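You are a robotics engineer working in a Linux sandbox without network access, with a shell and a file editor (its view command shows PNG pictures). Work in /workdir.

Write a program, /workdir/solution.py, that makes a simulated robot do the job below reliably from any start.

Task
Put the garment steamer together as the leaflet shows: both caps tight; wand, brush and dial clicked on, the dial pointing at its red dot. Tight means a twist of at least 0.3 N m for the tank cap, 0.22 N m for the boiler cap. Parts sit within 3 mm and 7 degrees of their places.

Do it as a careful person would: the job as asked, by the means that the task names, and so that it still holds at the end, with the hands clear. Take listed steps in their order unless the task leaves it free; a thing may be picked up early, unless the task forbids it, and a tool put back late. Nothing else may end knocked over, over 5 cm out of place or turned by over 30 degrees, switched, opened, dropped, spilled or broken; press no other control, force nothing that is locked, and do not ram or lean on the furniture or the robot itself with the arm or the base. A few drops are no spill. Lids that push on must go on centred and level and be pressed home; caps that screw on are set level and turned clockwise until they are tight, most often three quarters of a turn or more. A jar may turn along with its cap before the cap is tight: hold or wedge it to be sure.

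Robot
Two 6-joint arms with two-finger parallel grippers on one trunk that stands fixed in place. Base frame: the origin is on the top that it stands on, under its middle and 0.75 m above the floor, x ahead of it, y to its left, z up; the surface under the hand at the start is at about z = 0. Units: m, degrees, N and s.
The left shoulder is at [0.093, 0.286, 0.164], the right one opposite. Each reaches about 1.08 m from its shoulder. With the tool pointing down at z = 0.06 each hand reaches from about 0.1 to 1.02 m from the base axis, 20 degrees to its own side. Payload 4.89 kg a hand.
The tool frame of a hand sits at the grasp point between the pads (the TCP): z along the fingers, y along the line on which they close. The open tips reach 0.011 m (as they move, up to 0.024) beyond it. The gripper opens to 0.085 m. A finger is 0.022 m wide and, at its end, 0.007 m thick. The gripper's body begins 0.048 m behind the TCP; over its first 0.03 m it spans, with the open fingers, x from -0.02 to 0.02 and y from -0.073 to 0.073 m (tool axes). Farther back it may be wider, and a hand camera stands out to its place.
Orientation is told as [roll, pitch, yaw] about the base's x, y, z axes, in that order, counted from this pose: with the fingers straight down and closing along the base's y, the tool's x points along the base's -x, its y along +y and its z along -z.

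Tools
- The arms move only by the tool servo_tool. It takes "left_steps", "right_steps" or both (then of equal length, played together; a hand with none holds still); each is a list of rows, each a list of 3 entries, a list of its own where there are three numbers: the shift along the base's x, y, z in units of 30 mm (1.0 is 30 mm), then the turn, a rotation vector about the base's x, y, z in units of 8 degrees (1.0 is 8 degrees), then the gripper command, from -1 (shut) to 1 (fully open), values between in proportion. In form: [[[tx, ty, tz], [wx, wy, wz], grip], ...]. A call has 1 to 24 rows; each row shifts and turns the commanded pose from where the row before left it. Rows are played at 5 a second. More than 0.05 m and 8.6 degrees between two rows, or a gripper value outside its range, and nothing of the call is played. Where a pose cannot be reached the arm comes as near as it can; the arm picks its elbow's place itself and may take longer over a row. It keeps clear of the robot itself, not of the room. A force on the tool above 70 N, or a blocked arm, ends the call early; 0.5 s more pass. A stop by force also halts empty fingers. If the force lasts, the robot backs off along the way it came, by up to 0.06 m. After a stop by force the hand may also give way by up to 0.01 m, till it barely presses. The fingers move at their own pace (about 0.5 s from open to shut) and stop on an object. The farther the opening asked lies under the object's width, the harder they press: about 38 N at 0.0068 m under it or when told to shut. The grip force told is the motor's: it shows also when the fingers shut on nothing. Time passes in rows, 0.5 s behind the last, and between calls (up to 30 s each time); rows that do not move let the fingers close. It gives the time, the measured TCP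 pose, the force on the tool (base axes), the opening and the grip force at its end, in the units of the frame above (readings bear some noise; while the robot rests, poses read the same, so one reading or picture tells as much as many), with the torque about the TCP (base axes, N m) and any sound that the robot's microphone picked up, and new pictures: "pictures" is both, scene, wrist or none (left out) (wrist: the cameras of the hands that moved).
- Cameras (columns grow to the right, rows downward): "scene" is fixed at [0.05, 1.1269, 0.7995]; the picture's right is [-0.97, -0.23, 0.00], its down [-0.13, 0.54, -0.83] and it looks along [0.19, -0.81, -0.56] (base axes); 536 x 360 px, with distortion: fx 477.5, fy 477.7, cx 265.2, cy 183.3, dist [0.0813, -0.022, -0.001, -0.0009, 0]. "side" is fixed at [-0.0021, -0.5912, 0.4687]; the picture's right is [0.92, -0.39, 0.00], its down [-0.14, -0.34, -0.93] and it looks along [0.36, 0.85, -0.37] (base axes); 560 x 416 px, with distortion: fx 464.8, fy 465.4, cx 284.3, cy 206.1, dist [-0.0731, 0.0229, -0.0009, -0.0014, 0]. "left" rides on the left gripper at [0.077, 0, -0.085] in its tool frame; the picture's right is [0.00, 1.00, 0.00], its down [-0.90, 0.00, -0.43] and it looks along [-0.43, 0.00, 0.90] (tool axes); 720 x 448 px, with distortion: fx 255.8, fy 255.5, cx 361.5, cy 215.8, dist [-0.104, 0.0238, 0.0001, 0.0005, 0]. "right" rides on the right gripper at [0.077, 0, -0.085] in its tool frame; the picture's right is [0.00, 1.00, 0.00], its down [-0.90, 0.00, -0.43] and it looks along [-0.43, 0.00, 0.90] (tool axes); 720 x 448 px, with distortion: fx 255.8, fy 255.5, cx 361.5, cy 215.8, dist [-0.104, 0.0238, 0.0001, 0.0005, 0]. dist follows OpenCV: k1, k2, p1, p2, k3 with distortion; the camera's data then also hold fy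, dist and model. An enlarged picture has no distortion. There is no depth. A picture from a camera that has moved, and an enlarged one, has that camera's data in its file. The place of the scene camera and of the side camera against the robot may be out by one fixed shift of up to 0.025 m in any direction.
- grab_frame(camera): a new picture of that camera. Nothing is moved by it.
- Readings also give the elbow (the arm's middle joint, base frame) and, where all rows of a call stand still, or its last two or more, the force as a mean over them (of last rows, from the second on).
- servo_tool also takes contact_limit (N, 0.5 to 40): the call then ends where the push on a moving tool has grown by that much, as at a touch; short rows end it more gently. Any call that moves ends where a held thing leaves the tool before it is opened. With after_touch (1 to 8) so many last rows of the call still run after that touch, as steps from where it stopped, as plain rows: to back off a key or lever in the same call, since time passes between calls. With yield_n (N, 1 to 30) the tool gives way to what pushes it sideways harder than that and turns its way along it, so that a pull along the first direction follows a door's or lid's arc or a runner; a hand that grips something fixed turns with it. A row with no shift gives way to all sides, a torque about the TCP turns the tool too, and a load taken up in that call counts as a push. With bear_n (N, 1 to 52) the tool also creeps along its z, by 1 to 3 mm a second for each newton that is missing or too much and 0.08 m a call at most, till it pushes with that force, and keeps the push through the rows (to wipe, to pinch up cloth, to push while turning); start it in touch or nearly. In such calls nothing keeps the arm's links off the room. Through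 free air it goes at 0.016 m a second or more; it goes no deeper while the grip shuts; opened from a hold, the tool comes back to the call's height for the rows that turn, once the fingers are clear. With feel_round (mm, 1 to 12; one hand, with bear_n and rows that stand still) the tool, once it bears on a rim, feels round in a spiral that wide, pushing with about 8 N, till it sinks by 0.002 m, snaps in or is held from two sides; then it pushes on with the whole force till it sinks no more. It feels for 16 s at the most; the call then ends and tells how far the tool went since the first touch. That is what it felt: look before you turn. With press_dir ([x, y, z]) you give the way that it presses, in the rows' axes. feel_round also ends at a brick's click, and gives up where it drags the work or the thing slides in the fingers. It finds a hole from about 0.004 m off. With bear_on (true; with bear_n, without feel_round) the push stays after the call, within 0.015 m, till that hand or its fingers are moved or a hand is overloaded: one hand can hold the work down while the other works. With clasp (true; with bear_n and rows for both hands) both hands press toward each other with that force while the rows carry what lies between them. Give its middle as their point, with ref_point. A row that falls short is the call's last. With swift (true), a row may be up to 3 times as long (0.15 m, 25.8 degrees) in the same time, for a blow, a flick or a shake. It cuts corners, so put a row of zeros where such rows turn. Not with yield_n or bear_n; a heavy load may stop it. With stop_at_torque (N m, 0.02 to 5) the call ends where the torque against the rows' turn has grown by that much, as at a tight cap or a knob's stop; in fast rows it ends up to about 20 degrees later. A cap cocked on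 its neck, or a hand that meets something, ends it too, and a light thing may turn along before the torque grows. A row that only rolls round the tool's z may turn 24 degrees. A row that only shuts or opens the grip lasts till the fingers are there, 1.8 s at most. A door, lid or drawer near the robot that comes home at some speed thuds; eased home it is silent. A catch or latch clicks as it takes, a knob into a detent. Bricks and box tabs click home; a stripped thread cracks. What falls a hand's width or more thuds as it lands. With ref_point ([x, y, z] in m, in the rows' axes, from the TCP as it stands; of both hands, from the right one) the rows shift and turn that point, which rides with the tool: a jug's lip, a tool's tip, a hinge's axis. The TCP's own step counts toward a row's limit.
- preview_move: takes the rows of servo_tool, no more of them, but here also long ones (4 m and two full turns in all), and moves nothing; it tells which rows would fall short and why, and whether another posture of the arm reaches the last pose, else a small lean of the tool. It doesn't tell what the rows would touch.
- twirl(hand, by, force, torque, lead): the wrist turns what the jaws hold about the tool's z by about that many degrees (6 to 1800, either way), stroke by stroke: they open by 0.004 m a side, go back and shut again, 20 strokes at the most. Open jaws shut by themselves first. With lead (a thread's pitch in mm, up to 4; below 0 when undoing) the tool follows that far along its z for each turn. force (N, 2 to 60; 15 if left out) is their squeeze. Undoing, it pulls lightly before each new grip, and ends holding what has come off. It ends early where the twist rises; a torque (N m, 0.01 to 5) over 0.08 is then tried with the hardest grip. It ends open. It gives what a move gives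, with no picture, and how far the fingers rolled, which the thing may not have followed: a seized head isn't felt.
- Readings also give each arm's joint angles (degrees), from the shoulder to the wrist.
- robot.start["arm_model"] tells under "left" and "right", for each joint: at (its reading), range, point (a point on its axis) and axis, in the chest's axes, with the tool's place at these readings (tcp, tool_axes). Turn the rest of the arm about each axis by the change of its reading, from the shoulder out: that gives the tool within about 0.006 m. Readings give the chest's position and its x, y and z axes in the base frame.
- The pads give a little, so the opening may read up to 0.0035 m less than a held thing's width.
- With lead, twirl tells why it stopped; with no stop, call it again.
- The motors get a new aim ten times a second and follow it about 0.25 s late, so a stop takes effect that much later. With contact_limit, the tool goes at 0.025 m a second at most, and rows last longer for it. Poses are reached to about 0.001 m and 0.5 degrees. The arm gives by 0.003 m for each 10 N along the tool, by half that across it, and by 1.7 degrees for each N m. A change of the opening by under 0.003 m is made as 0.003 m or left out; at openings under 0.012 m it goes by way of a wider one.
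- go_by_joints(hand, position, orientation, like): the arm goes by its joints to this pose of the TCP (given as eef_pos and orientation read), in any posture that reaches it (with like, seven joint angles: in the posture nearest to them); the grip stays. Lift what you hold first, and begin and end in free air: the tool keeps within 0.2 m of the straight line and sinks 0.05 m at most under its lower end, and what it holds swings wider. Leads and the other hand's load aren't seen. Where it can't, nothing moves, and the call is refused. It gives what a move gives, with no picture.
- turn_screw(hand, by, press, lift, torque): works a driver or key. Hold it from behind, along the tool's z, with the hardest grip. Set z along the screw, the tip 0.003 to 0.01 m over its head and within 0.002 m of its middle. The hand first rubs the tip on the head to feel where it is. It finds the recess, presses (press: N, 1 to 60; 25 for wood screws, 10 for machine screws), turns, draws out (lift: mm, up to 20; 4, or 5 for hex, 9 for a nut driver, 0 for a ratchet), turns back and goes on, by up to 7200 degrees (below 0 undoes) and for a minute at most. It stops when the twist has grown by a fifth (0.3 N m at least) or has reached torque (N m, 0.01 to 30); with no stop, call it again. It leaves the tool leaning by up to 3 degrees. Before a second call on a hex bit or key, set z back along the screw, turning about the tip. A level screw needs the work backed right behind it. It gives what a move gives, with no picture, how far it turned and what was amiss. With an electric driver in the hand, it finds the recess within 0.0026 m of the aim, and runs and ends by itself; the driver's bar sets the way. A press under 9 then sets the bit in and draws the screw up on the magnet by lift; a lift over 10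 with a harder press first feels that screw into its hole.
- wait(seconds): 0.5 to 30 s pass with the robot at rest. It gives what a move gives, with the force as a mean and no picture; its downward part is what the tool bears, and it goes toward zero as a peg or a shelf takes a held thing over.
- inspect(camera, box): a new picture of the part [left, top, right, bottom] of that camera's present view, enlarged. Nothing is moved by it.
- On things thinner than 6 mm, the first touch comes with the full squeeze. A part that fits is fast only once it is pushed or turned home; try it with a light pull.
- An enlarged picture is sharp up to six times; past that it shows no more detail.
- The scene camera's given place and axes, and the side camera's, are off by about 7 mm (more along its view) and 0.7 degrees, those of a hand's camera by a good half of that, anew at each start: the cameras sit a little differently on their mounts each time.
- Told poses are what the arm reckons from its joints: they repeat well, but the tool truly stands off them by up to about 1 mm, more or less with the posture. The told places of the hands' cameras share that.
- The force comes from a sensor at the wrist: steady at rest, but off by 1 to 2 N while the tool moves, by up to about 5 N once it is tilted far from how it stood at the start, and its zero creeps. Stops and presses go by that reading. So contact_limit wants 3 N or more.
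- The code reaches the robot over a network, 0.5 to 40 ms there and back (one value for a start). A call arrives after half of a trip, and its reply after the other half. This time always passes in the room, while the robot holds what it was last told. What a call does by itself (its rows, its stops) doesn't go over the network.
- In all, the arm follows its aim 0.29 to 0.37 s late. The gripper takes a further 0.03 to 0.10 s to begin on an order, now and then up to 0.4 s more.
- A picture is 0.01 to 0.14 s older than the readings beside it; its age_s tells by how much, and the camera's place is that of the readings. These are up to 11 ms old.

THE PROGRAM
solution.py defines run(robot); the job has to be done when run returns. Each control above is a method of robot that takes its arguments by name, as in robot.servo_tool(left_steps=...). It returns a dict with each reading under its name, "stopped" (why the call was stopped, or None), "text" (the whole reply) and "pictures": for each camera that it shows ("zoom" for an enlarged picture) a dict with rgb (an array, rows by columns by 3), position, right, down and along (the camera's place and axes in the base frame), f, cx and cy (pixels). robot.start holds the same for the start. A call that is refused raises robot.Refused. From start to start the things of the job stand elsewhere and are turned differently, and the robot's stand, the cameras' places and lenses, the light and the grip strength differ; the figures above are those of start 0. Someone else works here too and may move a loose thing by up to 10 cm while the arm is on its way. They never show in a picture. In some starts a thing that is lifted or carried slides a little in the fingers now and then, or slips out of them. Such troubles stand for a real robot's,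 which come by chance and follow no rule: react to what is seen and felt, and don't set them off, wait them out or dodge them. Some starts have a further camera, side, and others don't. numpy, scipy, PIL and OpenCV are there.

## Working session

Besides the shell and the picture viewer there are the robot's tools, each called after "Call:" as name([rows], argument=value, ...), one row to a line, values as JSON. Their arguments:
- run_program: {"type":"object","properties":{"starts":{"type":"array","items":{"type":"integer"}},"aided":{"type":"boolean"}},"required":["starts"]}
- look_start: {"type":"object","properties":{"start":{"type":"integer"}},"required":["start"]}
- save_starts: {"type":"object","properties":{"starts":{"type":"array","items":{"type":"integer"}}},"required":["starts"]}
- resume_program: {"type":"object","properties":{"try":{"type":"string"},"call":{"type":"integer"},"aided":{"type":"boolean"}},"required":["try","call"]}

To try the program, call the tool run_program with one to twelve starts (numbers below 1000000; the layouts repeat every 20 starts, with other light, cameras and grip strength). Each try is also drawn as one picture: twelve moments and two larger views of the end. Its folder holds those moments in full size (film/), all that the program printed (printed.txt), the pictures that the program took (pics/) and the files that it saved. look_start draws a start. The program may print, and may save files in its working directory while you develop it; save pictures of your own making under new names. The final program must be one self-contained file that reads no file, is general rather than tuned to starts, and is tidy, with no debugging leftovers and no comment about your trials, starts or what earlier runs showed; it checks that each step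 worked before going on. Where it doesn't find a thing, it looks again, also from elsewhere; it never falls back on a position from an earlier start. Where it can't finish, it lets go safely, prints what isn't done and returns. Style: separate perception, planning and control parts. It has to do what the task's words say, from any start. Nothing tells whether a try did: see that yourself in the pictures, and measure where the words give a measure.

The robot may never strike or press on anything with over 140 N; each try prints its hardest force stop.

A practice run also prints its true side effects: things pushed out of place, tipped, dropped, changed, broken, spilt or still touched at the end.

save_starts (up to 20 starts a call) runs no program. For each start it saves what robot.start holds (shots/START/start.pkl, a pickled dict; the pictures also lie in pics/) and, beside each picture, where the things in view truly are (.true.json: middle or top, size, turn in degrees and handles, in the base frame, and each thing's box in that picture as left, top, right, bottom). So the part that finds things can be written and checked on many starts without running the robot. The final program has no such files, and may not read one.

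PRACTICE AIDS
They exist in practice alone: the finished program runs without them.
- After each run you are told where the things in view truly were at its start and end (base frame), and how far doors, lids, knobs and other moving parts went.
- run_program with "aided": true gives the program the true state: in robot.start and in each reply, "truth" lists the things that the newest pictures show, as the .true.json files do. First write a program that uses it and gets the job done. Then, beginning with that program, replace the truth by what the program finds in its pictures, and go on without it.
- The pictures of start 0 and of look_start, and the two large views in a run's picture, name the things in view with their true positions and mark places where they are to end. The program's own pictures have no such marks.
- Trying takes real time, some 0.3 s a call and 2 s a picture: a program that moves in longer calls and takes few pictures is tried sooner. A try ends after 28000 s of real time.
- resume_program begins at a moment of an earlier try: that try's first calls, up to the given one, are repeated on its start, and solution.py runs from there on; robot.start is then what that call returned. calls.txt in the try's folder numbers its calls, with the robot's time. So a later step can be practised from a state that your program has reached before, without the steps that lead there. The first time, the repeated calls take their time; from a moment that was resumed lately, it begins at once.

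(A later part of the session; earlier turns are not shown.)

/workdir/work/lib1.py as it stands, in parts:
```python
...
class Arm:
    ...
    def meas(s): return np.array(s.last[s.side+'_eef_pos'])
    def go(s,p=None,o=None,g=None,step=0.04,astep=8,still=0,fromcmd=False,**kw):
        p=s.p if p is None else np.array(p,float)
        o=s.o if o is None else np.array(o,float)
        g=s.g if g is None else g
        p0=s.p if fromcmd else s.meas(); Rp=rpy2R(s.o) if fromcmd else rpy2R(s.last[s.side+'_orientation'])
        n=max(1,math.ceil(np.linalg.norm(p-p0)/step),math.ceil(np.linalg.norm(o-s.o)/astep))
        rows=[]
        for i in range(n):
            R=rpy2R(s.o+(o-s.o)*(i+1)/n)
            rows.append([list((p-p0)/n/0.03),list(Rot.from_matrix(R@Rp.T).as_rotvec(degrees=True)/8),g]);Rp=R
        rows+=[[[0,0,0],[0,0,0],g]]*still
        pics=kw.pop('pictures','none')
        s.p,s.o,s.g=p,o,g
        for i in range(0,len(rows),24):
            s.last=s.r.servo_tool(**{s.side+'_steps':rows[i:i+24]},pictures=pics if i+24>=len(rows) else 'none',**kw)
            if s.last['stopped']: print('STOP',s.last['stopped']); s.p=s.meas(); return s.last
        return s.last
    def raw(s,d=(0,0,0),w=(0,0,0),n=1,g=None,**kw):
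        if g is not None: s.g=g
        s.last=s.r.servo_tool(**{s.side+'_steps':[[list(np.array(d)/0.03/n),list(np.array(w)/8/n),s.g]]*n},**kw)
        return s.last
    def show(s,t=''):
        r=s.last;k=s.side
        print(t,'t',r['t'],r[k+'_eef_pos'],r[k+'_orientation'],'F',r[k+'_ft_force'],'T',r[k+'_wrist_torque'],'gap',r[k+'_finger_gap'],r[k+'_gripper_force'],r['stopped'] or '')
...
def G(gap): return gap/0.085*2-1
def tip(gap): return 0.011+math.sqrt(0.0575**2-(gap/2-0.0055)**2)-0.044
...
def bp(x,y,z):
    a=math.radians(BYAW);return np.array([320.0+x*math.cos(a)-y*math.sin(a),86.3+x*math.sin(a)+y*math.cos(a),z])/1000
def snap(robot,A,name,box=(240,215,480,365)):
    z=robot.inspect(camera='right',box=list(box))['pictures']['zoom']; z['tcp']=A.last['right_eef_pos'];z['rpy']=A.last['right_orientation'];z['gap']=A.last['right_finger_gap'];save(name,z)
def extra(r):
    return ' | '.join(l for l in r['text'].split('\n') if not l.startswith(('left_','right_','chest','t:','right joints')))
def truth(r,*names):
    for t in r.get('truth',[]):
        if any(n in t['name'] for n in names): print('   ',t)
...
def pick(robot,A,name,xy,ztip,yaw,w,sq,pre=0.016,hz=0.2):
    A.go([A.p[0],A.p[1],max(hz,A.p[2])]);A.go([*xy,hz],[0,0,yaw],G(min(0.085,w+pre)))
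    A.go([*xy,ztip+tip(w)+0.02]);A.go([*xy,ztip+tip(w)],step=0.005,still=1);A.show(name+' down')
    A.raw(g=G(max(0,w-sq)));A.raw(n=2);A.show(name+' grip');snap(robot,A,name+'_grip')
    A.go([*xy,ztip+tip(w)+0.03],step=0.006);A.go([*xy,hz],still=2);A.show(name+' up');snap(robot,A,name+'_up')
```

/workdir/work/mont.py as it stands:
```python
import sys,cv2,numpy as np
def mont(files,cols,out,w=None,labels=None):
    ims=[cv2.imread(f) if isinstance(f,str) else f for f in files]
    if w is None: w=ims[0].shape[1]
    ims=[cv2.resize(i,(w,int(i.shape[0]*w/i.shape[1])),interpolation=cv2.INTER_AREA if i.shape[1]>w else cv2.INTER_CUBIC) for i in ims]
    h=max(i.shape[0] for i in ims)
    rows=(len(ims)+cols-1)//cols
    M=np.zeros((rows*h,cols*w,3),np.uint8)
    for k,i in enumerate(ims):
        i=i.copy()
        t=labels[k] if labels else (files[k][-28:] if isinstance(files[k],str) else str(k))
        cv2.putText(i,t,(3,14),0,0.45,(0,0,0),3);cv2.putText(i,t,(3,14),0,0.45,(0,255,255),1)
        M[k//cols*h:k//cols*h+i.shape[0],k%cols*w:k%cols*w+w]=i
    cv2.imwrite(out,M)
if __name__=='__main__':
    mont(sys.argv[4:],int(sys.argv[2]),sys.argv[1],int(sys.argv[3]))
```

Call:
resume_program(try="010_start0", call=100, aided=true)

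```text
start 0: the program ran to its end; ended at 267 s after 72 calls; force stops 0; side effects: none; picture: runs/011_start0/film.png
truly, at the start (base frame, m): steamer base middle [0.32, 0.087, 0.036], turned 159.0 degrees; limescale trap middle [0.245, 0.328, 0.032], turned -90.0 degrees; seal ring middle [0.219, -0.068, 0.008], turned -91.0 degrees; water tank middle [0.415, 0.3, 0.045], turned -90.0 degrees; filter cartridge middle [0.33, 0.326, 0.039], turned -90.0 degrees; boiler cap middle [0.287, -0.051, 0.022], turned 80.0 degrees; steam dial middle [0.211, 0.282, 0.012], turned -140.0 degrees; tank cap middle [0.285, 0.28, 0.02], turned -90.0 degrees; steam wand middle [0.427, -0.07, 0.072], turned -91.0 degrees; fabric brush middle [0.359, -0.069, 0.013], turned -91.0 degrees; front flap middle [0.57, 0.533, 0.295], turned to 0.0 degrees (shut 0.0, open 90.0); front flap middle [0.575, 0.523, 0.379], turned to 0.0 degrees (shut 0.0, open 90.0); front flap middle [0.572, 0.537, 0.211], turned to 0.0 degrees (shut 0.0, open 90.0); front flap middle [0.569, 0.506, 0.462], turned to 0.0 degrees (shut 0.0, open 90.0); front flap middle [0.578, 0.54, 0.127], turned to 0.0 degrees (shut 0.0, open 90.0); steamer leaflet middle [0.69, 0.108, 0.3], turned -90.0 degrees
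truly, at the end (base frame, m): steamer base middle [0.32, 0.086, 0.036], turned 159.0 degrees; limescale trap middle [0.299, 0.071, 0.06], turned -168.0 degrees; seal ring middle [0.299, 0.07, 0.054], turned -112.0 degrees; water tank middle [0.376, 0.065, 0.091], turned -19.0 degrees; filter cartridge middle [0.376, 0.065, 0.112], turned -88.0 degrees; boiler cap middle [0.299, 0.07, 0.075], turned 175.0 degrees; steam dial middle [0.288, 0.13, 0.059], turned 159.0 degrees; tank cap middle [0.376, 0.065, 0.137], turned 28.0 degrees; steam wand middle [0.427, -0.07, 0.072], turned -91.0 degrees; fabric brush middle [0.359, -0.069, 0.013], turned -91.0 degrees; wand tray middle [0.327, -0.069, 0.011], turned -91.0 degrees; front flap middle [0.579, 0.165, 0.127], turned to 0.0 degrees (shut 0.0, open 90.0); front flap middle [0.573, 0.166, 0.043], turned to 0.0 degrees (shut 0.0, open 90.0); tank tray middle [0.325, 0.3, 0.012], turned -90.0 degrees; steamer leaflet middle [0.69, 0.108, 0.3], turned -90.0 degrees; ribbon middle [0.661, -0.075, 0.001], its own corners [[0.726, -0.046, 0.001], [0.725, -0.098, 0.001], [0.72, -0.115, 0.001], [0.728, -0.064, 0.001]], 100% lying open
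truly, parts that move: front flap turns from 0 (shut) to 90 (open) degrees: 0 at the start, 0 to 0 on the way, 0 at the end; front flap turns from 0 (shut) to 90 (open) degrees: 0 at the start, 0 to 0 on the way, 0 at the end; front flap turns from 0 (shut) to 90 (open) degrees: 0 at the start, 0 to 0 on the way, 0 at the end; front flap turns from 0 (shut) to 90 (open) degrees: 0 at the start, 0 to 0 on the way, 0 at the end; front flap turns from 0 (shut) to 90 (open) degrees: 0 at the start, 0 to 0 on the way, 0 at the end; front flap turns from 0 (shut) to 90 (open) degrees: 0 at the start, 0 to 0 on the way, 0 at the end; front flap turns from 0 (shut) to 90 (open) degrees: 0 at the start, 0 to 0 on the way, 0 at the end; front flap turns from 0 (shut) to 90 (open) degrees: 0 at the start, 0 to 0 on the way, 0 at the end
.046 34.4 
hover t 212.1 [0.375, 0.0651, 0.185] [-0.1, 0.2, -160.0] F [0.2, 0.1, 0.2] T [-0.02, 0.03, -0.01] gap 0.046 34.3 
    {'name': 'tank cap', 'centre': [0.375, 0.065, 0.167], 'size': [0.046, 0.046, 0.031], 'yaw': 20.0, 'tilt': 0, 'foot_top_z': [0.152, 0.183]}
in t 215.1 [0.3759, 0.0653, 0.1604] [-0.1, 0.2, -160.0] F [-0.3, 0.3, 0.7] T [-0.05, -0.08, 0.02] gap 0.046 34.7 stopped in row 8 (right hand): the force on the tool changed by as much as was asked; the commanded pose now lies on the row's line, as far along as the tool got
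stopped in row 8 (right hand): the force on the tool changed by as much as was asked; the commanded pose now lies on the row's line, as far along as the tool got
    {'name': 'water tank', 'centre': [0.376, 0.066, 0.091], 'size': [0.056, 0.084, 0.082], 'yaw': -21.0, 'tilt': 0, 'foot_top_z': [0.05, 0.132]}
    {'name': 'tank cap', 'centre': [0.376, 0.066, 0.143], 'size': [0.046, 0.046, 0.031], 'yaw': 20.0, 'tilt': 0, 'foot_top_z': [0.127, 0.158]}
    {'name': 'tank tray', 'centre': [0.325, 0.3, 0.012], 'size': [0.1, 0.28, 0.024], 'yaw': -90.0, 'tilt': 0, 'foot_top_z': [0.0, 0.024]}
turn t 217.3 [0.3759, 0.065, 0.1593] [-0.1, 0.2, 80.2] F [1.7, 0.3, 4.0] T [-0.08, 0.01, 0.05] gap 0.046 34.2 

    {'name': 'water tank', 'centre': [0.376, 0.065, 0.091], 'size': [0.056, 0.084, 0.082], 'yaw': -21.0, 'tilt': 0, 'foot_top_z': [0.05, 0.132]}
    {'name': 'tank cap', 'centre': [0.376, 0.065, 0.142], 'size': [0.046, 0.046, 0.031], 'yaw': -99.0, 'tilt': 0, 'foot_top_z': [0.126, 0.157]}
    {'name': 'tank tray', 'centre': [0.325, 0.3, 0.012], 'size': [0.1, 0.28, 0.024], 'yaw': -90.0, 'tilt': 0, 'foot_top_z': [0.0, 0.024]}
twirl t 266.4 [0.3761, 0.065, 0.1588] [-0.1, 0.4, 19.7] F [0.0, -0.4, -0.1] T [0.03, -0.02, 0.0] gap 0.0683 0.0 the twist at the wrist rose to the torque asked for
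fingers rolled: 575.0 | strokes: 6 | stopped: the twist at the wrist rose to the torque asked for
    {'name': 'steamer base', 'centre': [0.32, 0.086, 0.036], 'size': [0.2, 0.11, 0.072], 'yaw': 159.0, 'tilt': 0, 'foot_top_z': [0.0, 0.072]}
    {'name': 'water tank', 'centre': [0.376, 0.065, 0.091], 'size': [0.056, 0.084, 0.082], 'yaw': -19.0, 'tilt': 0, 'foot_top_z': [0.05, 0.132]}
    {'name': 'tank cap', 'centre': [0.376, 0.065, 0.137], 'size': [0.046, 0.046, 0.031], 'yaw': 28.0, 'tilt': 0, 'foot_top_z': [0.121, 0.152]}
    {'name': 'tank tray', 'centre': [0.325, 0.3, 0.012], 'size': [0.1, 0.28, 0.024], 'yaw': -90.0, 'tilt': 0, 'foot_top_z': [0.0, 0.024]}
```

```bash
cd /workdir; R=runs/011_start0; grep -v '^$' $R/printed.txt | grep -v tray| sed "s/'size[^]]*\], //" | cut -c1-200 | head -60; python3 work/mont.py work/m.png 3 560 $R/dial_up.png $R/dial_hover.png $R/tank_up.png $R/tank_hover.png $R/filt_up.png $R/filt_hover.png $R/tcap_up.png; cat $R/calls.txt | tail -75 | tr '\n' ';' | sed 's/servo_tool//g'
```

```text
dial down t 136.6 [0.2109, 0.2812, 0.0315] [-0.2, 0.0, -19.4] F [-0.1, 0.1, 0.3] T [-0.01, -0.02, 0.01] gap 0.046 0.0 
dial grip t 138.6 [0.2109, 0.2812, 0.0314] [-0.2, 0.0, -19.4] F [-0.5, 0.2, 0.1] T [-0.02, -0.08, 0.02] gap 0.0299 32.8 
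dial up t 141.8 [0.2106, 0.2815, 0.16] [0.3, -0.1, -18.9] F [-0.4, 0.1, -0.3] T [-0.01, -0.07, -0.01] gap 0.0299 32.9 
hover t 145.4 [0.2884, 0.1305, 0.0928] [0.3, 0.3, -80.1] F [0.0, 0.3, 0.1] T [-0.05, -0.02, 0.02] gap 0.0299 33.5 
    {'name': 'steam dial', 'centre': [0.289, 0.13, 0.074], 'yaw': 159.0, 'tilt': 1, 'foot_top_z': [0.065, 0.082]}
push 4 t 148.2 [0.2885, 0.1302, 0.0788] [0.2, 0.3, -80.2] F [-0.2, 0.4, 1.2] T [-0.07, 0.0, 0.03] gap 0.0299 33.1 stopped in row 7 (right hand): the force on the tool changed by as much as was asked; 
stopped in row 7 (right hand): the force on the tool changed by as much as was asked; the commanded pose now lies on the row's line, as far along as the tool got
    {'name': 'steamer base', 'centre': [0.32, 0.086, 0.036], 'yaw': 160.0, 'tilt': 0, 'foot_top_z': [0.0, 0.072]}
    {'name': 'steam dial', 'centre': [0.288, 0.13, 0.06], 'yaw': 159.0, 'tilt': 1, 'foot_top_z': [0.052, 0.068]}
push 12 t 149.4 [0.2885, 0.1303, 0.0788] [0.2, 0.3, -80.2] F [-0.7, 0.0, 1.8] T [-0.04, -0.08, 0.03] gap 0.0299 33.5 stopped in row 4 (right hand): the force on the tool changed by as much as was aske
stopped in row 4 (right hand): the force on the tool changed by as much as was asked; the commanded pose now lies on the row's line, as far along as the tool got
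    {'name': 'steamer base', 'centre': [0.32, 0.086, 0.036], 'yaw': 160.0, 'tilt': 0, 'foot_top_z': [0.0, 0.072]}
    {'name': 'steam dial', 'centre': [0.288, 0.13, 0.06], 'yaw': 159.0, 'tilt': 1, 'foot_top_z': [0.052, 0.068]}
push 25 t 151.2 [0.2882, 0.1308, 0.0736] [0.1, 0.3, -80.1] F [0.1, 0.5, 1.4] T [-0.07, 0.06, 0.09] gap 0.0299 33.0 stopped in row 7 (right hand): the force on the tool changed by as much as was asked;
heard: snap | stopped in row 7 (right hand): the force on the tool changed by as much as was asked; the commanded pose now lies on the row's line, as far along as the tool got
    {'name': 'steamer base', 'centre': [0.32, 0.086, 0.036], 'yaw': 160.0, 'tilt': 0, 'foot_top_z': [0.0, 0.072]}
    {'name': 'steam dial', 'centre': [0.288, 0.13, 0.059], 'yaw': 159.0, 'tilt': 0, 'foot_top_z': [0.051, 0.067]}
    {'name': 'steam dial', 'centre': [0.288, 0.13, 0.059], 'yaw': 159.0, 'tilt': 0, 'foot_top_z': [0.051, 0.067]}
tank down t 160.0 [0.4148, 0.2995, 0.0741] [-0.2, 0.1, 0.4] F [-0.2, 0.3, 0.1] T [-0.04, -0.05, 0.0] gap 0.072 0.0 
tank grip t 162.0 [0.4148, 0.2995, 0.0745] [-0.1, 0.1, 0.4] F [-0.4, -0.1, 1.7] T [0.07, -0.06, -0.01] gap 0.0559 35.4 
tank up t 165.3 [0.4147, 0.2993, 0.1997] [0.0, 0.0, -0.1] F [-0.3, 0.4, -0.7] T [-0.05, -0.04, 0.01] gap 0.0559 34.7 
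hover t 169.3 [0.3758, 0.0644, 0.1398] [0.1, 0.1, 69.3] F [-0.2, 0.2, -0.6] T [-0.03, -0.05, 0.01] gap 0.0559 35.8 
    {'name': 'water tank', 'centre': [0.376, 0.065, 0.11], 'yaw': -21.0, 'tilt': 0, 'foot_top_z': [0.069, 0.151]}
    {'name': 'tank cap', 'centre': [0.285, 0.28, 0.02], 'yaw': -90.0, 'tilt': 0, 'foot_top_z': [0.004, 0.035]}
push 4 t 172.3 [0.3757, 0.0646, 0.1202] [0.1, 0.1, 69.3] F [-0.1, 0.1, 0.8] T [-0.05, -0.04, 0.03] gap 0.0559 35.5 stopped in row 8 (right hand): the force on the tool changed by as much as was asked;
stopped in row 8 (right hand): the force on the tool changed by as much as was asked; the commanded pose now lies on the row's line, as far along as the tool got
    {'name': 'steamer base', 'centre': [0.32, 0.086, 0.036], 'yaw': 160.0, 'tilt': 0, 'foot_top_z': [0.0, 0.072]}
    {'name': 'water tank', 'centre': [0.376, 0.065, 0.091], 'yaw': -21.0, 'tilt': 0, 'foot_top_z': [0.05, 0.132]}
    {'name': 'tank cap', 'centre': [0.285, 0.28, 0.02], 'yaw': -90.0, 'tilt': 0, 'foot_top_z': [0.004, 0.035]}
push 10 t 173.5 [0.3757, 0.0646, 0.1202] [0.1, 0.1, 69.3] F [-0.3, 0.0, 1.0] T [-0.02, -0.07, 0.03] gap 0.0559 35.4 stopped in row 3 (right hand): the force on the tool changed by as much as was asked
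stopped in row 3 (right hand): the force on the tool changed by as much as was asked; the commanded pose now lies on the row's line, as far along as the tool got
    {'name': 'steamer base', 'centre': [0.32, 0.086, 0.036], 'yaw': 160.0, 'tilt': 0, 'foot_top_z': [0.0, 0.072]}
    {'name': 'water tank', 'centre': [0.376, 0.065, 0.091], 'yaw': -21.0, 'tilt': 0, 'foot_top_z': [0.05, 0.132]}
    {'name': 'tank cap', 'centre': [0.285, 0.28, 0.02], 'yaw': -90.0, 'tilt': 0, 'foot_top_z': [0.004, 0.035]}
    {'name': 'water tank', 'centre': [0.376, 0.065, 0.091], 'yaw': -21.0, 'tilt': 0, 'foot_top_z': [0.05, 0.132]}
    {'name': 'tank cap', 'centre': [0.285, 0.28, 0.02], 'yaw': -90.0, 'tilt': 0, 'foot_top_z': [0.004, 0.035]}
filt down t 181.7 [0.3295, 0.3258, 0.0883] [0.0, -0.1, 29.7] F [-0.2, 0.2, 0.3] T [-0.02, -0.04, 0.01] gap 0.0299 0.0 
filt grip t 183.7 [0.3296, 0.3258, 0.0885] [0.0, -0.1, 29.7] F [0.4, -0.3, 0.4] T [0.06, 0.02, 0.02] gap 0.014 26.1 
filt up t 187.1 [0.3298, 0.3261, 0.24] [0.0, 0.0, 29.7] F [-0.3, 0.4, 0.0] T [-0.07, -0.05, -0.01] gap 0.014 26.8 
hover t 190.3 [0.3766, 0.065, 0.2226] [-0.1, 0.1, 30.3] F [0.4, 0.6, 0.4] T [-0.07, 0.05, 0.04] gap 0.014 26.4 
in t 193.7 [0.377, 0.0655, 0.1611] [0.0, 0.0, 30.2] F [0.3, 0.4, 1.2] T [-0.01, -0.02, 0.01] gap 0.014 26.5 stopped in row 14 (right hand): the force on the tool changed by as much as was asked; the c
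stopped in row 14 (right hand): the force on the tool changed by as much as was asked; the commanded pose now lies on the row's line, as far along as the tool got
    {'name': 'filter cartridge', 'centre': [0.377, 0.066, 0.112], 'yaw': -89.0, 'tilt': 0, 'foot_top_z': [0.077, 0.147]}
    {'name': 'filter cartridge', 'centre': [0.377, 0.066, 0.112], 'yaw': -89.0, 'tilt': 0, 'foot_top_z': [0.077, 0.147]}
tcap down t 202.1 [0.2852, 0.2798, 0.0373] [0.1, 0.2, 89.7] F [0.0, 0.5, 0.4] T [-0.09, -0.04, 0.01] gap 0.0616 0.0 
tcap grip t 204.1 [0.2853, 0.2798, 0.0375] [0.0, 0.2, 89.7] F [0.3, 0.8, 0.9] T [-0.09, -0.04, 0.01] gap 0.046 34.8 
tcap up t 207.5 [0.2839, 0.2792, 0.22] [-0.4, 0.1, 89.7] F [0.5, 0.3, -0.1] T [-0.03, 0.06, -0.02] gap 0.046 34.4 
hover t 212.1 [0.375, 0.0651, 0.185] [-0.1, 0.2, -160.0] F [0.2, 0.1, 0.2] T [-0.02, 0.03, -0.01] gap 0.046 34.3 
    {'name': 'tank cap', 'centre': [0.375, 0.065, 0.167], 'yaw': 20.0, 'tilt': 0, 'foot_top_z': [0.152, 0.183]}
in t 215.1 [0.3759, 0.0653, 0.1604] [-0.1, 0.2, -160.0] F [-0.3, 0.3, 0.7] T [-0.05, -0.08, 0.02] gap 0.046 34.7 stopped in row 8 (right hand): the force on the tool changed by as much as was asked; t
stopped in row 8 (right hand): the force on the tool changed by as much as was asked; the commanded pose now lies on the row's line, as far along as the tool got
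    {'name': 'water tank', 'centre': [0.376, 0.066, 0.091], 'yaw': -21.0, 'tilt': 0, 'foot_top_z': [0.05, 0.132]}
    {'name': 'tank cap', 'centre': [0.376, 0.066, 0.143], 'yaw': 20.0, 'tilt': 0, 'foot_top_z': [0.127, 0.158]}
turn t 217.3 [0.3759, 0.065, 0.1593] [-0.1, 0.2, 80.2] F [1.7, 0.3, 4.0] T [-0.08, 0.01, 0.05] gap 0.046 34.2 
    {'name': 'water tank', 'centre': [0.376, 0.065, 0.091], 'yaw': -21.0, 'tilt': 0, 'foot_top_z': [0.05, 0.132]}
    {'name': 'tank cap', 'centre': [0.376, 0.065, 0.142], 'yaw': -99.0, 'tilt': 0, 'foot_top_z': [0.126, 0.157]}
twirl t 266.4 [0.3761, 0.065, 0.1588] [-0.1, 0.4, 19.7] F [0.0, -0.4, -0.1] T [0.03, -0.02, 0.0] gap 0.0683 0.0 the twist at the wrist rose to the torque asked for
fingers rolled: 575.0 | strokes: 6 | stopped: the twist at the wrist rose to the torque asked for
    {'name': 'steamer base', 'centre': [0.32, 0.086, 0.036], 'yaw': 159.0, 'tilt': 0, 'foot_top_z': [0.0, 0.072]}
    {'name': 'water tank', 'centre': [0.376, 0.065, 0.091], 'yaw': -19.0, 'tilt': 0, 'foot_top_z': [0.05, 0.132]}
98 126.3 s ;99 127.1 s ;100 128.3 s ;101 130.2 s ;102 131.2 s ;103 132.0 s ;104 133.8 s ;105 135.0 s ;106 136.6 s ;107 137.6 s ;108 138.6 s ;109 138.6 s inspect;110 140.2 s ;111 141.8 s ;112 141.8 s inspect;113 144.0 s ;114 145.4 s ;115 146.2 s ;116 146.2 s inspect;117 148.2 s ;118 149.4 s ;119 151.2 s ;120 152.2 s ;121 153.6 s ;122 154.4 s ;123 157.2 s ;124 158.4 s ;125 160.0 s ;126 161.0 s ;127 162.0 s ;128 162.0 s inspect;129 163.7 s ;130 165.3 s ;131 165.3 s inspect;132 167.9 s ;133 169.3 s ;134 170.1 s ;135 170.1 s inspect;136 172.3 s ;137 173.5 s ;138 174.5 s ;139 175.9 s ;140 176.7 s ;141 178.7 s ;142 180.1 s ;143 181.7 s ;144 182.7 s ;145 183.7 s ;146 183.7 s inspect;147 185.3 s ;148 187.1 s ;149 187.1 s inspect;150 189.1 s ;151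 190.3 s ;152 190.3 s inspect;153 193.7 s ;154 194.8 s ;155 195.8 s ;156 196.6 s ;157 198.9 s ;158 200.5 s ;159 202.1 s ;160 203.1 s ;161 204.1 s ;162 204.1 s inspect;163 205.7 s ;164 207.5 s ;165 207.5 s inspect;166 210.9 s ;167 212.1 s ;168 212.9 s ;169 215.1 s ;170 217.3 s ;171 266.4 s twirl;172 267.4 s ;
```

View /workdir/work/m.png

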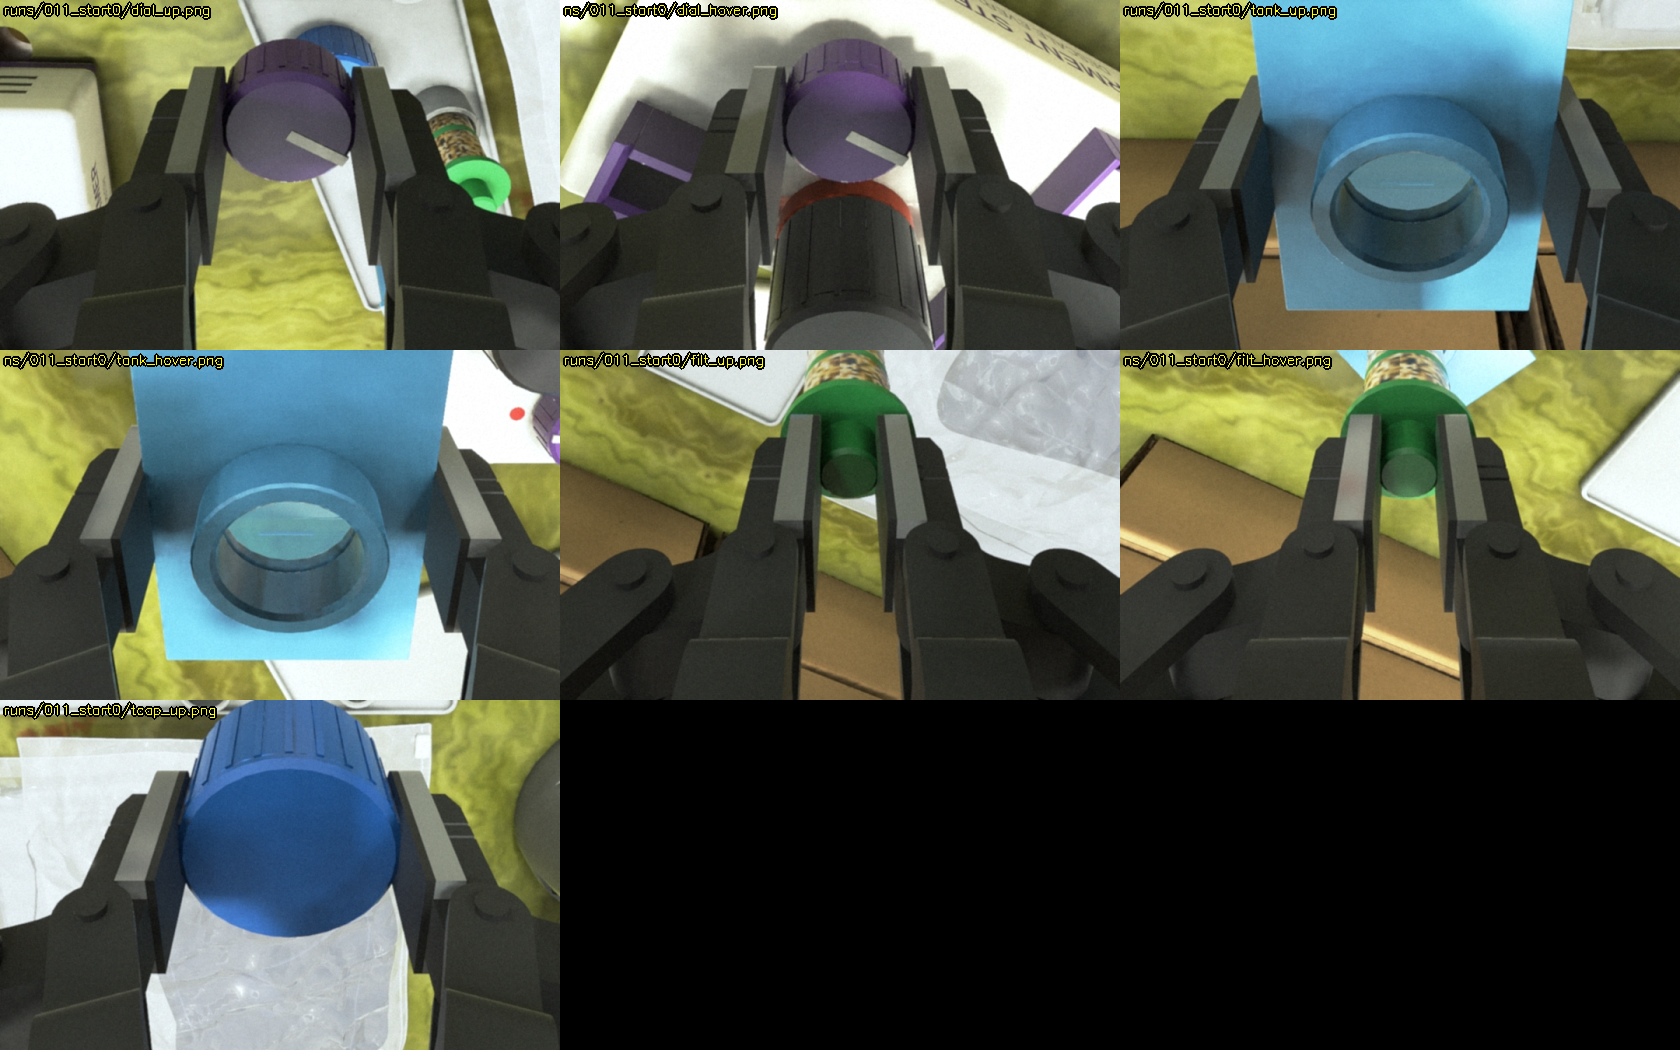

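```bash
cd /workdir; cat > work/e6.py <<'EOF'
def look(A,*names):
    r=A.raw(pictures='wrist');truth(r,*names)
def push(A,name,forces):
    for f in forces:
        r=A.raw((0,0,-0.03),n=10,contact_limit=f,pictures='wrist');A.show('push %g'%f);print(extra(r));truth(r,name,'base');A.p=A.meas()
        if 'heard' in r['text']:break
def run(robot):
    A=Arm(robot,'right');A.g=G(0.068);A.go([A.p[0],A.p[1],0.23])
    pick(robot,A,'wand',(0.427,-0.0701),0.114,89.2,0.032,0.01,hz=0.25)
    P=bp(74,22,60)
    A.go([P[0],P[1],0.3],[0,0,89]);A.go([P[0],P[1],0.3],[0,0,-21.0]);A.go([P[0],P[1],0.074+0.110+tip(0.032)],still=2);A.show('hover');look(A,'wand');snap(robot,A,'wand_hover',(200,160,520,360))
    push(A,'wand',(4,8,12,16,20,25))
    A.raw(g=G(0.05));A.go([P[0],P[1],0.26],pictures='wrist');truth(A.last,'wand')
    A.go([0.3629,-0.0696,0.26],[0,0,89.3],G(0.07));A.go([0.3629,-0.0696,0.06]);A.go([0.3629,-0.0696,0.008+tip(0.04)],step=0.005,still=1);snap(robot,A,'brush_down',(200,160,520,360))
    for gap in(0.05,0.046,0.042,0.03):
        A.raw(g=G(gap));A.raw();A.show('brush grip');look(A,'brush')
    snap(robot,A,'brush_grip',(200,160,520,360))
    A.go([0.3629,-0.0696,0.06],step=0.006);A.go([0.3629,-0.0696,0.26]);look(A,'brush')
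    A.go([P[0],P[1],0.26],[0,0,-21.0]);A.go([P[0],P[1],0.193+0.004+tip(0.04)],still=2);A.show('hover');look(A,'brush');snap(robot,A,'brush_hover',(200,160,520,360))
    if A.last['right_finger_gap']<0.042:
        push(A,'brush',(4,8,12,16,20,25))
        A.raw(g=G(0.07));A.go([P[0],P[1],0.3],pictures='wrist');truth(A.last,'brush')
EOF
cat work/lib1.py work/e6.py > solution.py
```

```text
(no output)
```

Call:
resume_program(try="011_start0", call=172, aided=true)

```text
start 0: the program ran to its end; ended at 332 s after 48 calls; force stops 0; side effects: steamer brush is still touched; picture: runs/012_start0/film.png
truly, at the start (base frame, m): steamer base middle [0.32, 0.087, 0.036], turned 159.0 degrees; limescale trap middle [0.245, 0.328, 0.032], turned -90.0 degrees; seal ring middle [0.219, -0.068, 0.008], turned -91.0 degrees; water tank middle [0.415, 0.3, 0.045], turned -90.0 degrees; filter cartridge middle [0.33, 0.326, 0.039], turned -90.0 degrees; boiler cap middle [0.287, -0.051, 0.022], turned 80.0 degrees; steam dial middle [0.211, 0.282, 0.012], turned -140.0 degrees; tank cap middle [0.285, 0.28, 0.02], turned -90.0 degrees; steam wand middle [0.427, -0.07, 0.072], turned -91.0 degrees; fabric brush middle [0.359, -0.069, 0.013], turned -91.0 degrees; front flap middle [0.57, 0.533, 0.295], turned to 0.0 degrees (shut 0.0, open 90.0); front flap middle [0.575, 0.523, 0.379], turned to 0.0 degrees (shut 0.0, open 90.0); front flap middle [0.572, 0.537, 0.211], turned to 0.0 degrees (shut 0.0, open 90.0); front flap middle [0.569, 0.506, 0.462], turned to 0.0 degrees (shut 0.0, open 90.0); front flap middle [0.578, 0.54, 0.127], turned to 0.0 degrees (shut 0.0, open 90.0); steamer leaflet middle [0.69, 0.108, 0.3], turned -90.0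 degrees
truly, at the end (base frame, m): steamer base middle [0.32, 0.086, 0.036], turned 159.0 degrees; seal ring middle [0.299, 0.07, 0.054], turned -112.0 degrees; water tank middle [0.376, 0.065, 0.091], turned -19.0 degrees; filter cartridge middle [0.376, 0.065, 0.112], turned -88.0 degrees; boiler cap middle [0.299, 0.07, 0.075], turned 175.0 degrees; steam dial middle [0.288, 0.13, 0.059], turned 159.0 degrees; tank cap middle [0.376, 0.065, 0.137], turned 28.0 degrees; steam wand middle [0.551, -0.029, 0.016], turned -127.0 degrees; fabric brush middle [0.244, 0.092, 0.202], turned 160.0 degrees; wand tray middle [0.327, -0.069, 0.011], turned -91.0 degrees; tank tray middle [0.325, 0.3, 0.012], turned -90.0 degrees; front flap middle [0.579, 0.165, 0.127], turned to 0.0 degrees (shut 0.0, open 90.0); front flap middle [0.573, 0.166, 0.043], turned to 0.0 degrees (shut 0.0, open 90.0); steamer leaflet middle [0.69, 0.108, 0.3], turned -90.0 degrees
truly, parts that move: front flap turns from 0 (shut) to 90 (open) degrees: 0 at the start, 0 to 0 on the way, 0 at the end; front flap turns from 0 (shut) to 90 (open) degrees: 0 at the start, 0 to 0 on the way, 0 at the end; front flap turns from 0 (shut) to 90 (open) degrees: 0 at the start, 0 to 0 on the way, 0 at the end; front flap turns from 0 (shut) to 90 (open) degrees: 0 at the start, 0 to 0 on the way, 0 at the end; front flap turns from 0 (shut) to 90 (open) degrees: 0 at the start, 0 to 0 on the way, 0 at the end; front flap turns from 0 (shut) to 90 (open) degrees: 0 at the start, 0 to 0 on the way, 0 at the end; front flap turns from 0 (shut) to 90 (open) degrees: 0 at the start, 0 to 0 on the way, 0 at the end; front flap turns from 0 (shut) to 90 (open) degrees: 0 at the start, 0 to 0 on the way,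 0 at the end
: the force on the tool changed by as much as was asked; the commanded pose now lies on the row's line, as far along as the tool got
stopped in row 5 (right hand): the force on the tool changed by as much as was asked; the commanded pose now lies on the row's line, as far along as the tool got
    {'name': 'steamer base', 'centre': [0.32, 0.086, 0.036], 'size': [0.2, 0.11, 0.072], 'yaw': 159.0, 'tilt': 0, 'foot_top_z': [0.0, 0.072]}
    {'name': 'steam wand', 'centre': [0.551, -0.029, 0.016], 'size': [0.08, 0.032, 0.135], 'yaw': -127.0, 'tilt': 88, 'foot_top_z': [-0.002, 0.034]}
    {'name': 'wand tray', 'centre': [0.327, -0.069, 0.011], 'size': [0.1, 0.28, 0.022], 'yaw': -91.0, 'tilt': 0, 'foot_top_z': [0.0, 0.022]}
    {'name': 'steam wand', 'centre': [0.551, -0.029, 0.016], 'size': [0.08, 0.032, 0.135], 'yaw': -127.0, 'tilt': 88, 'foot_top_z': [-0.002, 0.034]}
    {'name': 'wand tray', 'centre': [0.327, -0.069, 0.011], 'size': [0.1, 0.28, 0.022], 'yaw': -91.0, 'tilt': 0, 'foot_top_z': [0.0, 0.022]}
brush grip t 311.9 [0.3631, -0.0694, 0.0306] [0.3, -0.3, 89.7] F [0.0, 0.0, 0.2] T [0.01, 0.0, 0.02] gap 0.0504 0.1 
    {'name': 'fabric brush', 'centre': [0.363, -0.069, 0.013], 'size': [0.087, 0.048, 0.018], 'yaw': -90.0, 'tilt': 0, 'foot_top_z': [0.004, 0.022]}
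brush grip t 315.3 [0.3632, -0.0694, 0.0306] [0.3, -0.3, 89.3] F [-0.3, -0.4, 3.5] T [0.01, 0.05, 0.04] gap 0.0481 8.1 
    {'name': 'fabric brush', 'centre': [0.363, -0.069, 0.013], 'size': [0.087, 0.048, 0.018], 'yaw': -90.0, 'tilt': 0, 'foot_top_z': [0.004, 0.022]}
brush grip t 318.5 [0.3633, -0.0694, 0.0307] [0.3, -0.3, 89.3] F [-0.3, -0.3, 3.4] T [0.02, 0.05, 0.03] gap 0.0481 22.4 
    {'name': 'fabric brush', 'centre': [0.363, -0.069, 0.013], 'size': [0.087, 0.048, 0.018], 'yaw': -90.0, 'tilt': 0, 'foot_top_z': [0.004, 0.022]}
brush grip t 321.5 [0.3633, -0.0694, 0.0307] [0.3, -0.3, 89.3] F [-0.5, -0.3, 3.7] T [0.0, 0.02, 0.02] gap 0.0481 37.1 
    {'name': 'fabric brush', 'centre': [0.363, -0.069, 0.013], 'size': [0.087, 0.048, 0.018], 'yaw': -90.0, 'tilt': 0, 'foot_top_z': [0.004, 0.022]}
    {'name': 'fabric brush', 'centre': [0.362, -0.069, 0.243], 'size': [0.087, 0.048, 0.018], 'yaw': -90.0, 'tilt': 1, 'foot_top_z': [0.234, 0.252]}
hover t 331.5 [0.2437, 0.092, 0.22] [0.0, -0.1, -20.9] F [0.0, 0.1, 0.0] T [-0.01, -0.02, 0.0] gap 0.0481 36.8 
    {'name': 'fabric brush', 'centre': [0.244, 0.092, 0.202], 'size': [0.087, 0.048, 0.018], 'yaw': 160.0, 'tilt': 0, 'foot_top_z': [0.193, 0.212]}
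```

```bash
cd /workdir; R=runs/012_start0; grep -v '^$' $R/printed.txt | grep -v tray| grep -v '^stopped' | sed "s/'size[^]]*\], //" | cut -c1-170 | head -70; python3 work/mont.py work/m.png 3 560 $R/wand_up.png $R/wand_hover.png $R/brush_down.png $R/brush_grip.png $R/brush_hover.png; cat $R/calls.txt | tail -n +172 | tr '\n' ';' | sed 's/servo_tool//g'
```

```text
wand down t 274.4 [0.4265, -0.0705, 0.1376] [-0.2, -0.1, 89.3] F [-0.2, 0.3, 0.6] T [-0.03, -0.05, 0.02] gap 0.0483 0.1 
wand grip t 276.4 [0.4265, -0.0705, 0.1378] [-0.2, -0.2, 89.3] F [0.3, 0.4, 0.8] T [-0.03, 0.02, 0.02] gap 0.032 34.3 
STOP stopped in row 5 (right hand): the held thing left the tool; the commanded pose is now the measured one
wand up t 279.1 [0.4264, -0.0696, 0.2513] [-0.3, -0.2, 89.3] F [0.3, 0.1, 0.0] T [-0.01, 0.02, -0.01] gap 0.0223 0.1 stopped in row 5 (right hand): the held thing left th
hover t 286.1 [0.2431, 0.0926, 0.2077] [0.2, 0.1, -21.2] F [0.0, 0.5, 0.2] T [-0.08, -0.01, 0.03] gap 0.0223 0.0 
    {'name': 'steam wand', 'centre': [0.551, -0.029, 0.016], 'yaw': -127.0, 'tilt': 88, 'foot_top_z': [-0.002, 0.034]}
push 4 t 289.6 [0.2436, 0.0919, 0.1777] [0.1, 0.1, -21.2] F [0.5, 0.2, 0.0] T [-0.04, 0.05, 0.02] gap 0.0223 0.1 
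    {'name': 'steamer base', 'centre': [0.32, 0.086, 0.036], 'yaw': 159.0, 'tilt': 0, 'foot_top_z': [0.0, 0.072]}
    {'name': 'steam wand', 'centre': [0.551, -0.029, 0.016], 'yaw': -127.0, 'tilt': 88, 'foot_top_z': [-0.002, 0.034]}
push 8 t 292.2 [0.2433, 0.0919, 0.1482] [0.1, 0.1, -21.2] F [0.0, 0.3, 0.6] T [-0.04, -0.01, 0.01] gap 0.0223 0.0 
    {'name': 'steamer base', 'centre': [0.32, 0.086, 0.036], 'yaw': 159.0, 'tilt': 0, 'foot_top_z': [0.0, 0.072]}
    {'name': 'steam wand', 'centre': [0.551, -0.029, 0.016], 'yaw': -127.0, 'tilt': 88, 'foot_top_z': [-0.002, 0.034]}
push 12 t 294.8 [0.2433, 0.0922, 0.1176] [0.1, 0.1, -21.2] F [0.2, 0.0, 0.4] T [-0.01, -0.01, 0.02] gap 0.0223 0.1 
    {'name': 'steamer base', 'centre': [0.32, 0.086, 0.036], 'yaw': 159.0, 'tilt': 0, 'foot_top_z': [0.0, 0.072]}
    {'name': 'steam wand', 'centre': [0.551, -0.029, 0.016], 'yaw': -127.0, 'tilt': 88, 'foot_top_z': [-0.002, 0.034]}
push 16 t 297.4 [0.2434, 0.0924, 0.0918] [0.0, 0.0, -21.2] F [-1.0, -1.2, 11.1] T [-0.27, 0.1, -0.01] gap 0.0228 1.6 
    {'name': 'steamer base', 'centre': [0.32, 0.086, 0.036], 'yaw': 159.0, 'tilt': 0, 'foot_top_z': [0.0, 0.072]}
    {'name': 'steam wand', 'centre': [0.551, -0.029, 0.016], 'yaw': -127.0, 'tilt': 88, 'foot_top_z': [-0.002, 0.034]}
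push 20 t 298.8 [0.2437, 0.093, 0.092] [-0.3, 0.0, -21.2] F [-0.1, -0.2, 3.4] T [-0.05, -0.06, -0.01] gap 0.0223 0.1 stopped in row 4 (right hand): the force on the tool 
    {'name': 'steamer base', 'centre': [0.32, 0.086, 0.036], 'yaw': 159.0, 'tilt': 0, 'foot_top_z': [0.0, 0.072]}
    {'name': 'steam wand', 'centre': [0.551, -0.029, 0.016], 'yaw': -127.0, 'tilt': 88, 'foot_top_z': [-0.002, 0.034]}
push 25 t 300.3 [0.2438, 0.0929, 0.0919] [-0.4, -0.1, -21.2] F [0.3, 0.9, 3.3] T [-0.06, 0.0, 0.01] gap 0.0223 0.0 stopped in row 5 (right hand): the force on the tool ch
    {'name': 'steamer base', 'centre': [0.32, 0.086, 0.036], 'yaw': 159.0, 'tilt': 0, 'foot_top_z': [0.0, 0.072]}
    {'name': 'steam wand', 'centre': [0.551, -0.029, 0.016], 'yaw': -127.0, 'tilt': 88, 'foot_top_z': [-0.002, 0.034]}
    {'name': 'steam wand', 'centre': [0.551, -0.029, 0.016], 'yaw': -127.0, 'tilt': 88, 'foot_top_z': [-0.002, 0.034]}
brush grip t 311.9 [0.3631, -0.0694, 0.0306] [0.3, -0.3, 89.7] F [0.0, 0.0, 0.2] T [0.01, 0.0, 0.02] gap 0.0504 0.1 
    {'name': 'fabric brush', 'centre': [0.363, -0.069, 0.013], 'yaw': -90.0, 'tilt': 0, 'foot_top_z': [0.004, 0.022]}
brush grip t 315.3 [0.3632, -0.0694, 0.0306] [0.3, -0.3, 89.3] F [-0.3, -0.4, 3.5] T [0.01, 0.05, 0.04] gap 0.0481 8.1 
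    {'name': 'fabric brush', 'centre': [0.363, -0.069, 0.013], 'yaw': -90.0, 'tilt': 0, 'foot_top_z': [0.004, 0.022]}
brush grip t 318.5 [0.3633, -0.0694, 0.0307] [0.3, -0.3, 89.3] F [-0.3, -0.3, 3.4] T [0.02, 0.05, 0.03] gap 0.0481 22.4 
    {'name': 'fabric brush', 'centre': [0.363, -0.069, 0.013], 'yaw': -90.0, 'tilt': 0, 'foot_top_z': [0.004, 0.022]}
brush grip t 321.5 [0.3633, -0.0694, 0.0307] [0.3, -0.3, 89.3] F [-0.5, -0.3, 3.7] T [0.0, 0.02, 0.02] gap 0.0481 37.1 
    {'name': 'fabric brush', 'centre': [0.363, -0.069, 0.013], 'yaw': -90.0, 'tilt': 0, 'foot_top_z': [0.004, 0.022]}
    {'name': 'fabric brush', 'centre': [0.362, -0.069, 0.243], 'yaw': -90.0, 'tilt': 1, 'foot_top_z': [0.234, 0.252]}
hover t 331.5 [0.2437, 0.092, 0.22] [0.0, -0.1, -20.9] F [0.0, 0.1, 0.0] T [-0.01, -0.02, 0.0] gap 0.0481 36.8 
    {'name': 'fabric brush', 'centre': [0.244, 0.092, 0.202], 'yaw': 160.0, 'tilt': 0, 'foot_top_z': [0.193, 0.212]}
172 267.4 s ;173 268.4 s ;174 269.2 s ;175 271.6 s ;176 272.8 s ;177 274.4 s ;178 275.4 s ;179 276.4 s ;180 276.4 s inspect;181 278.0 s ;182 279.1 s ;183 279.1 s inspect;184 281.2 s ;185 284.6 s ;186 286.1 s ;187 286.9 s ;188 287.0 s inspect;189 289.6 s ;190 292.2 s ;191 294.8 s ;192 297.4 s ;193 298.8 s ;194 300.3 s ;195 301.5 s ;196 303.1 s ;197 306.5 s ;198 308.1 s ;199 310.1 s ;200 310.1 s inspect;201 311.1 s ;202 311.9 s ;203 312.7 s ;204 314.5 s ;205 315.3 s ;206 316.1 s ;207 317.7 s ;208 318.5 s ;209 319.3 s ;210 320.7 s ;211 321.5 s ;212 322.3 s ;213 322.3 s inspect;214 323.9 s ;215 325.7 s ;216 326.5 s ;217 330.1 s ;218 331.5 s ;219 332.3 s ;220 332.3 s inspect;
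```

View /workdir/work/m.png

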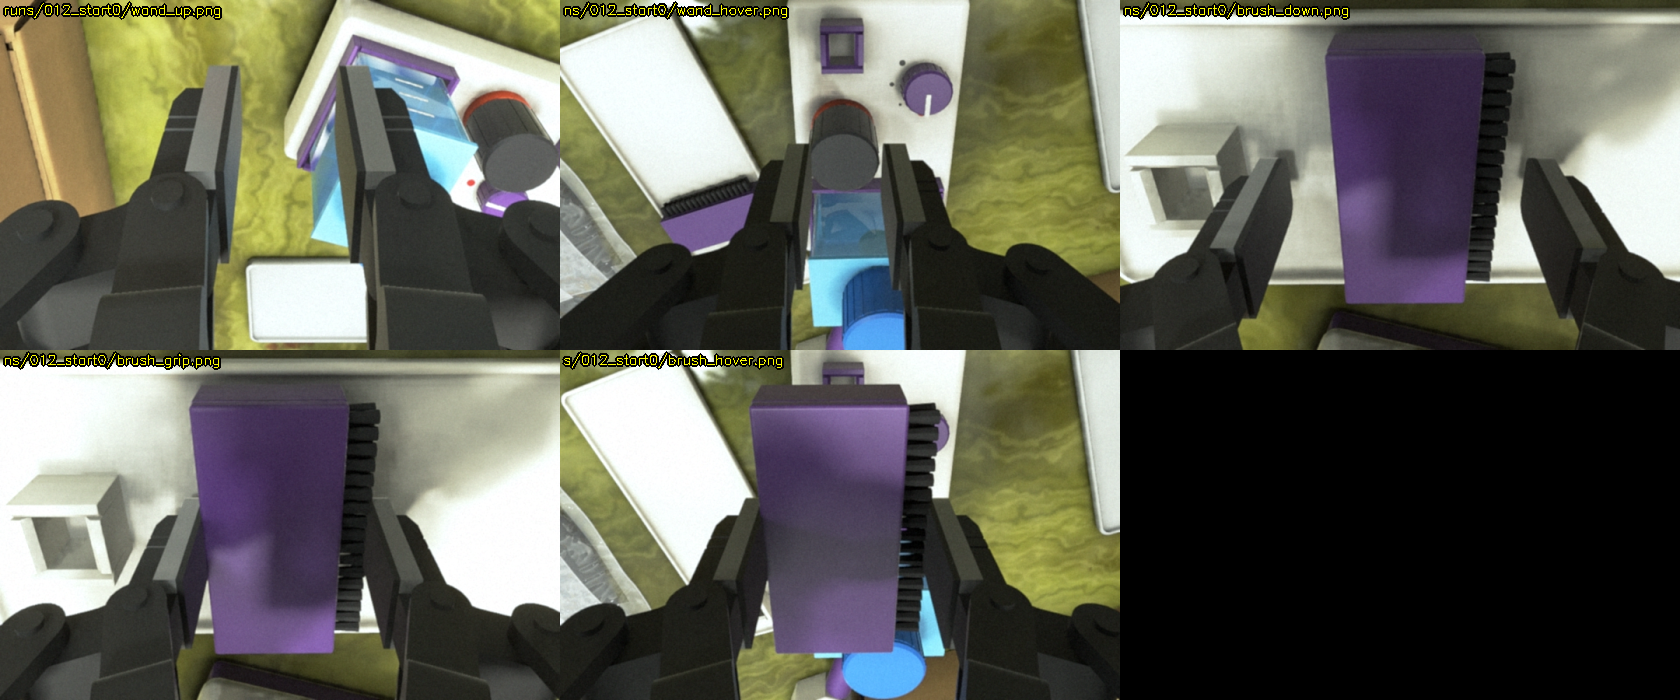

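```bash
cd /workdir; R=runs/012_start0; ls $R/film $R/pics | head -80; python3 work/mont.py work/m.png 2 800 $R/wand_grip.png $R/film.png
```

```text
runs/012_start0/film:
00_127s.png
01_135s.png
02_152s.png
03_161s.png
04_170s.png
05_190s.png
06_200s.png
07_266s.png
08_281s.png
09_297s.png
10_332s.png
11_332s.png

runs/012_start0/pics:
208_right.json
208_right.png
216_zoom.json
216_zoom.png
219_zoom.json
219_zoom.png
224_right.json
224_right.png
225_zoom.json
225_zoom.png
226_right.json
226_right.png
227_right.json
227_right.png
228_right.json
228_right.png
229_right.json
229_right.png
231_right.json
231_right.png
232_right.json
232_right.png
234_right.json
234_right.png
238_zoom.json
238_zoom.png
241_right.json
241_right.png
245_right.json
245_right.png
248_right.json
248_right.png
251_right.json
251_right.png
252_zoom.json
252_zoom.png
255_right.json
255_right.png
259_right.json
259_right.png
260_zoom.json
260_zoom.png
```

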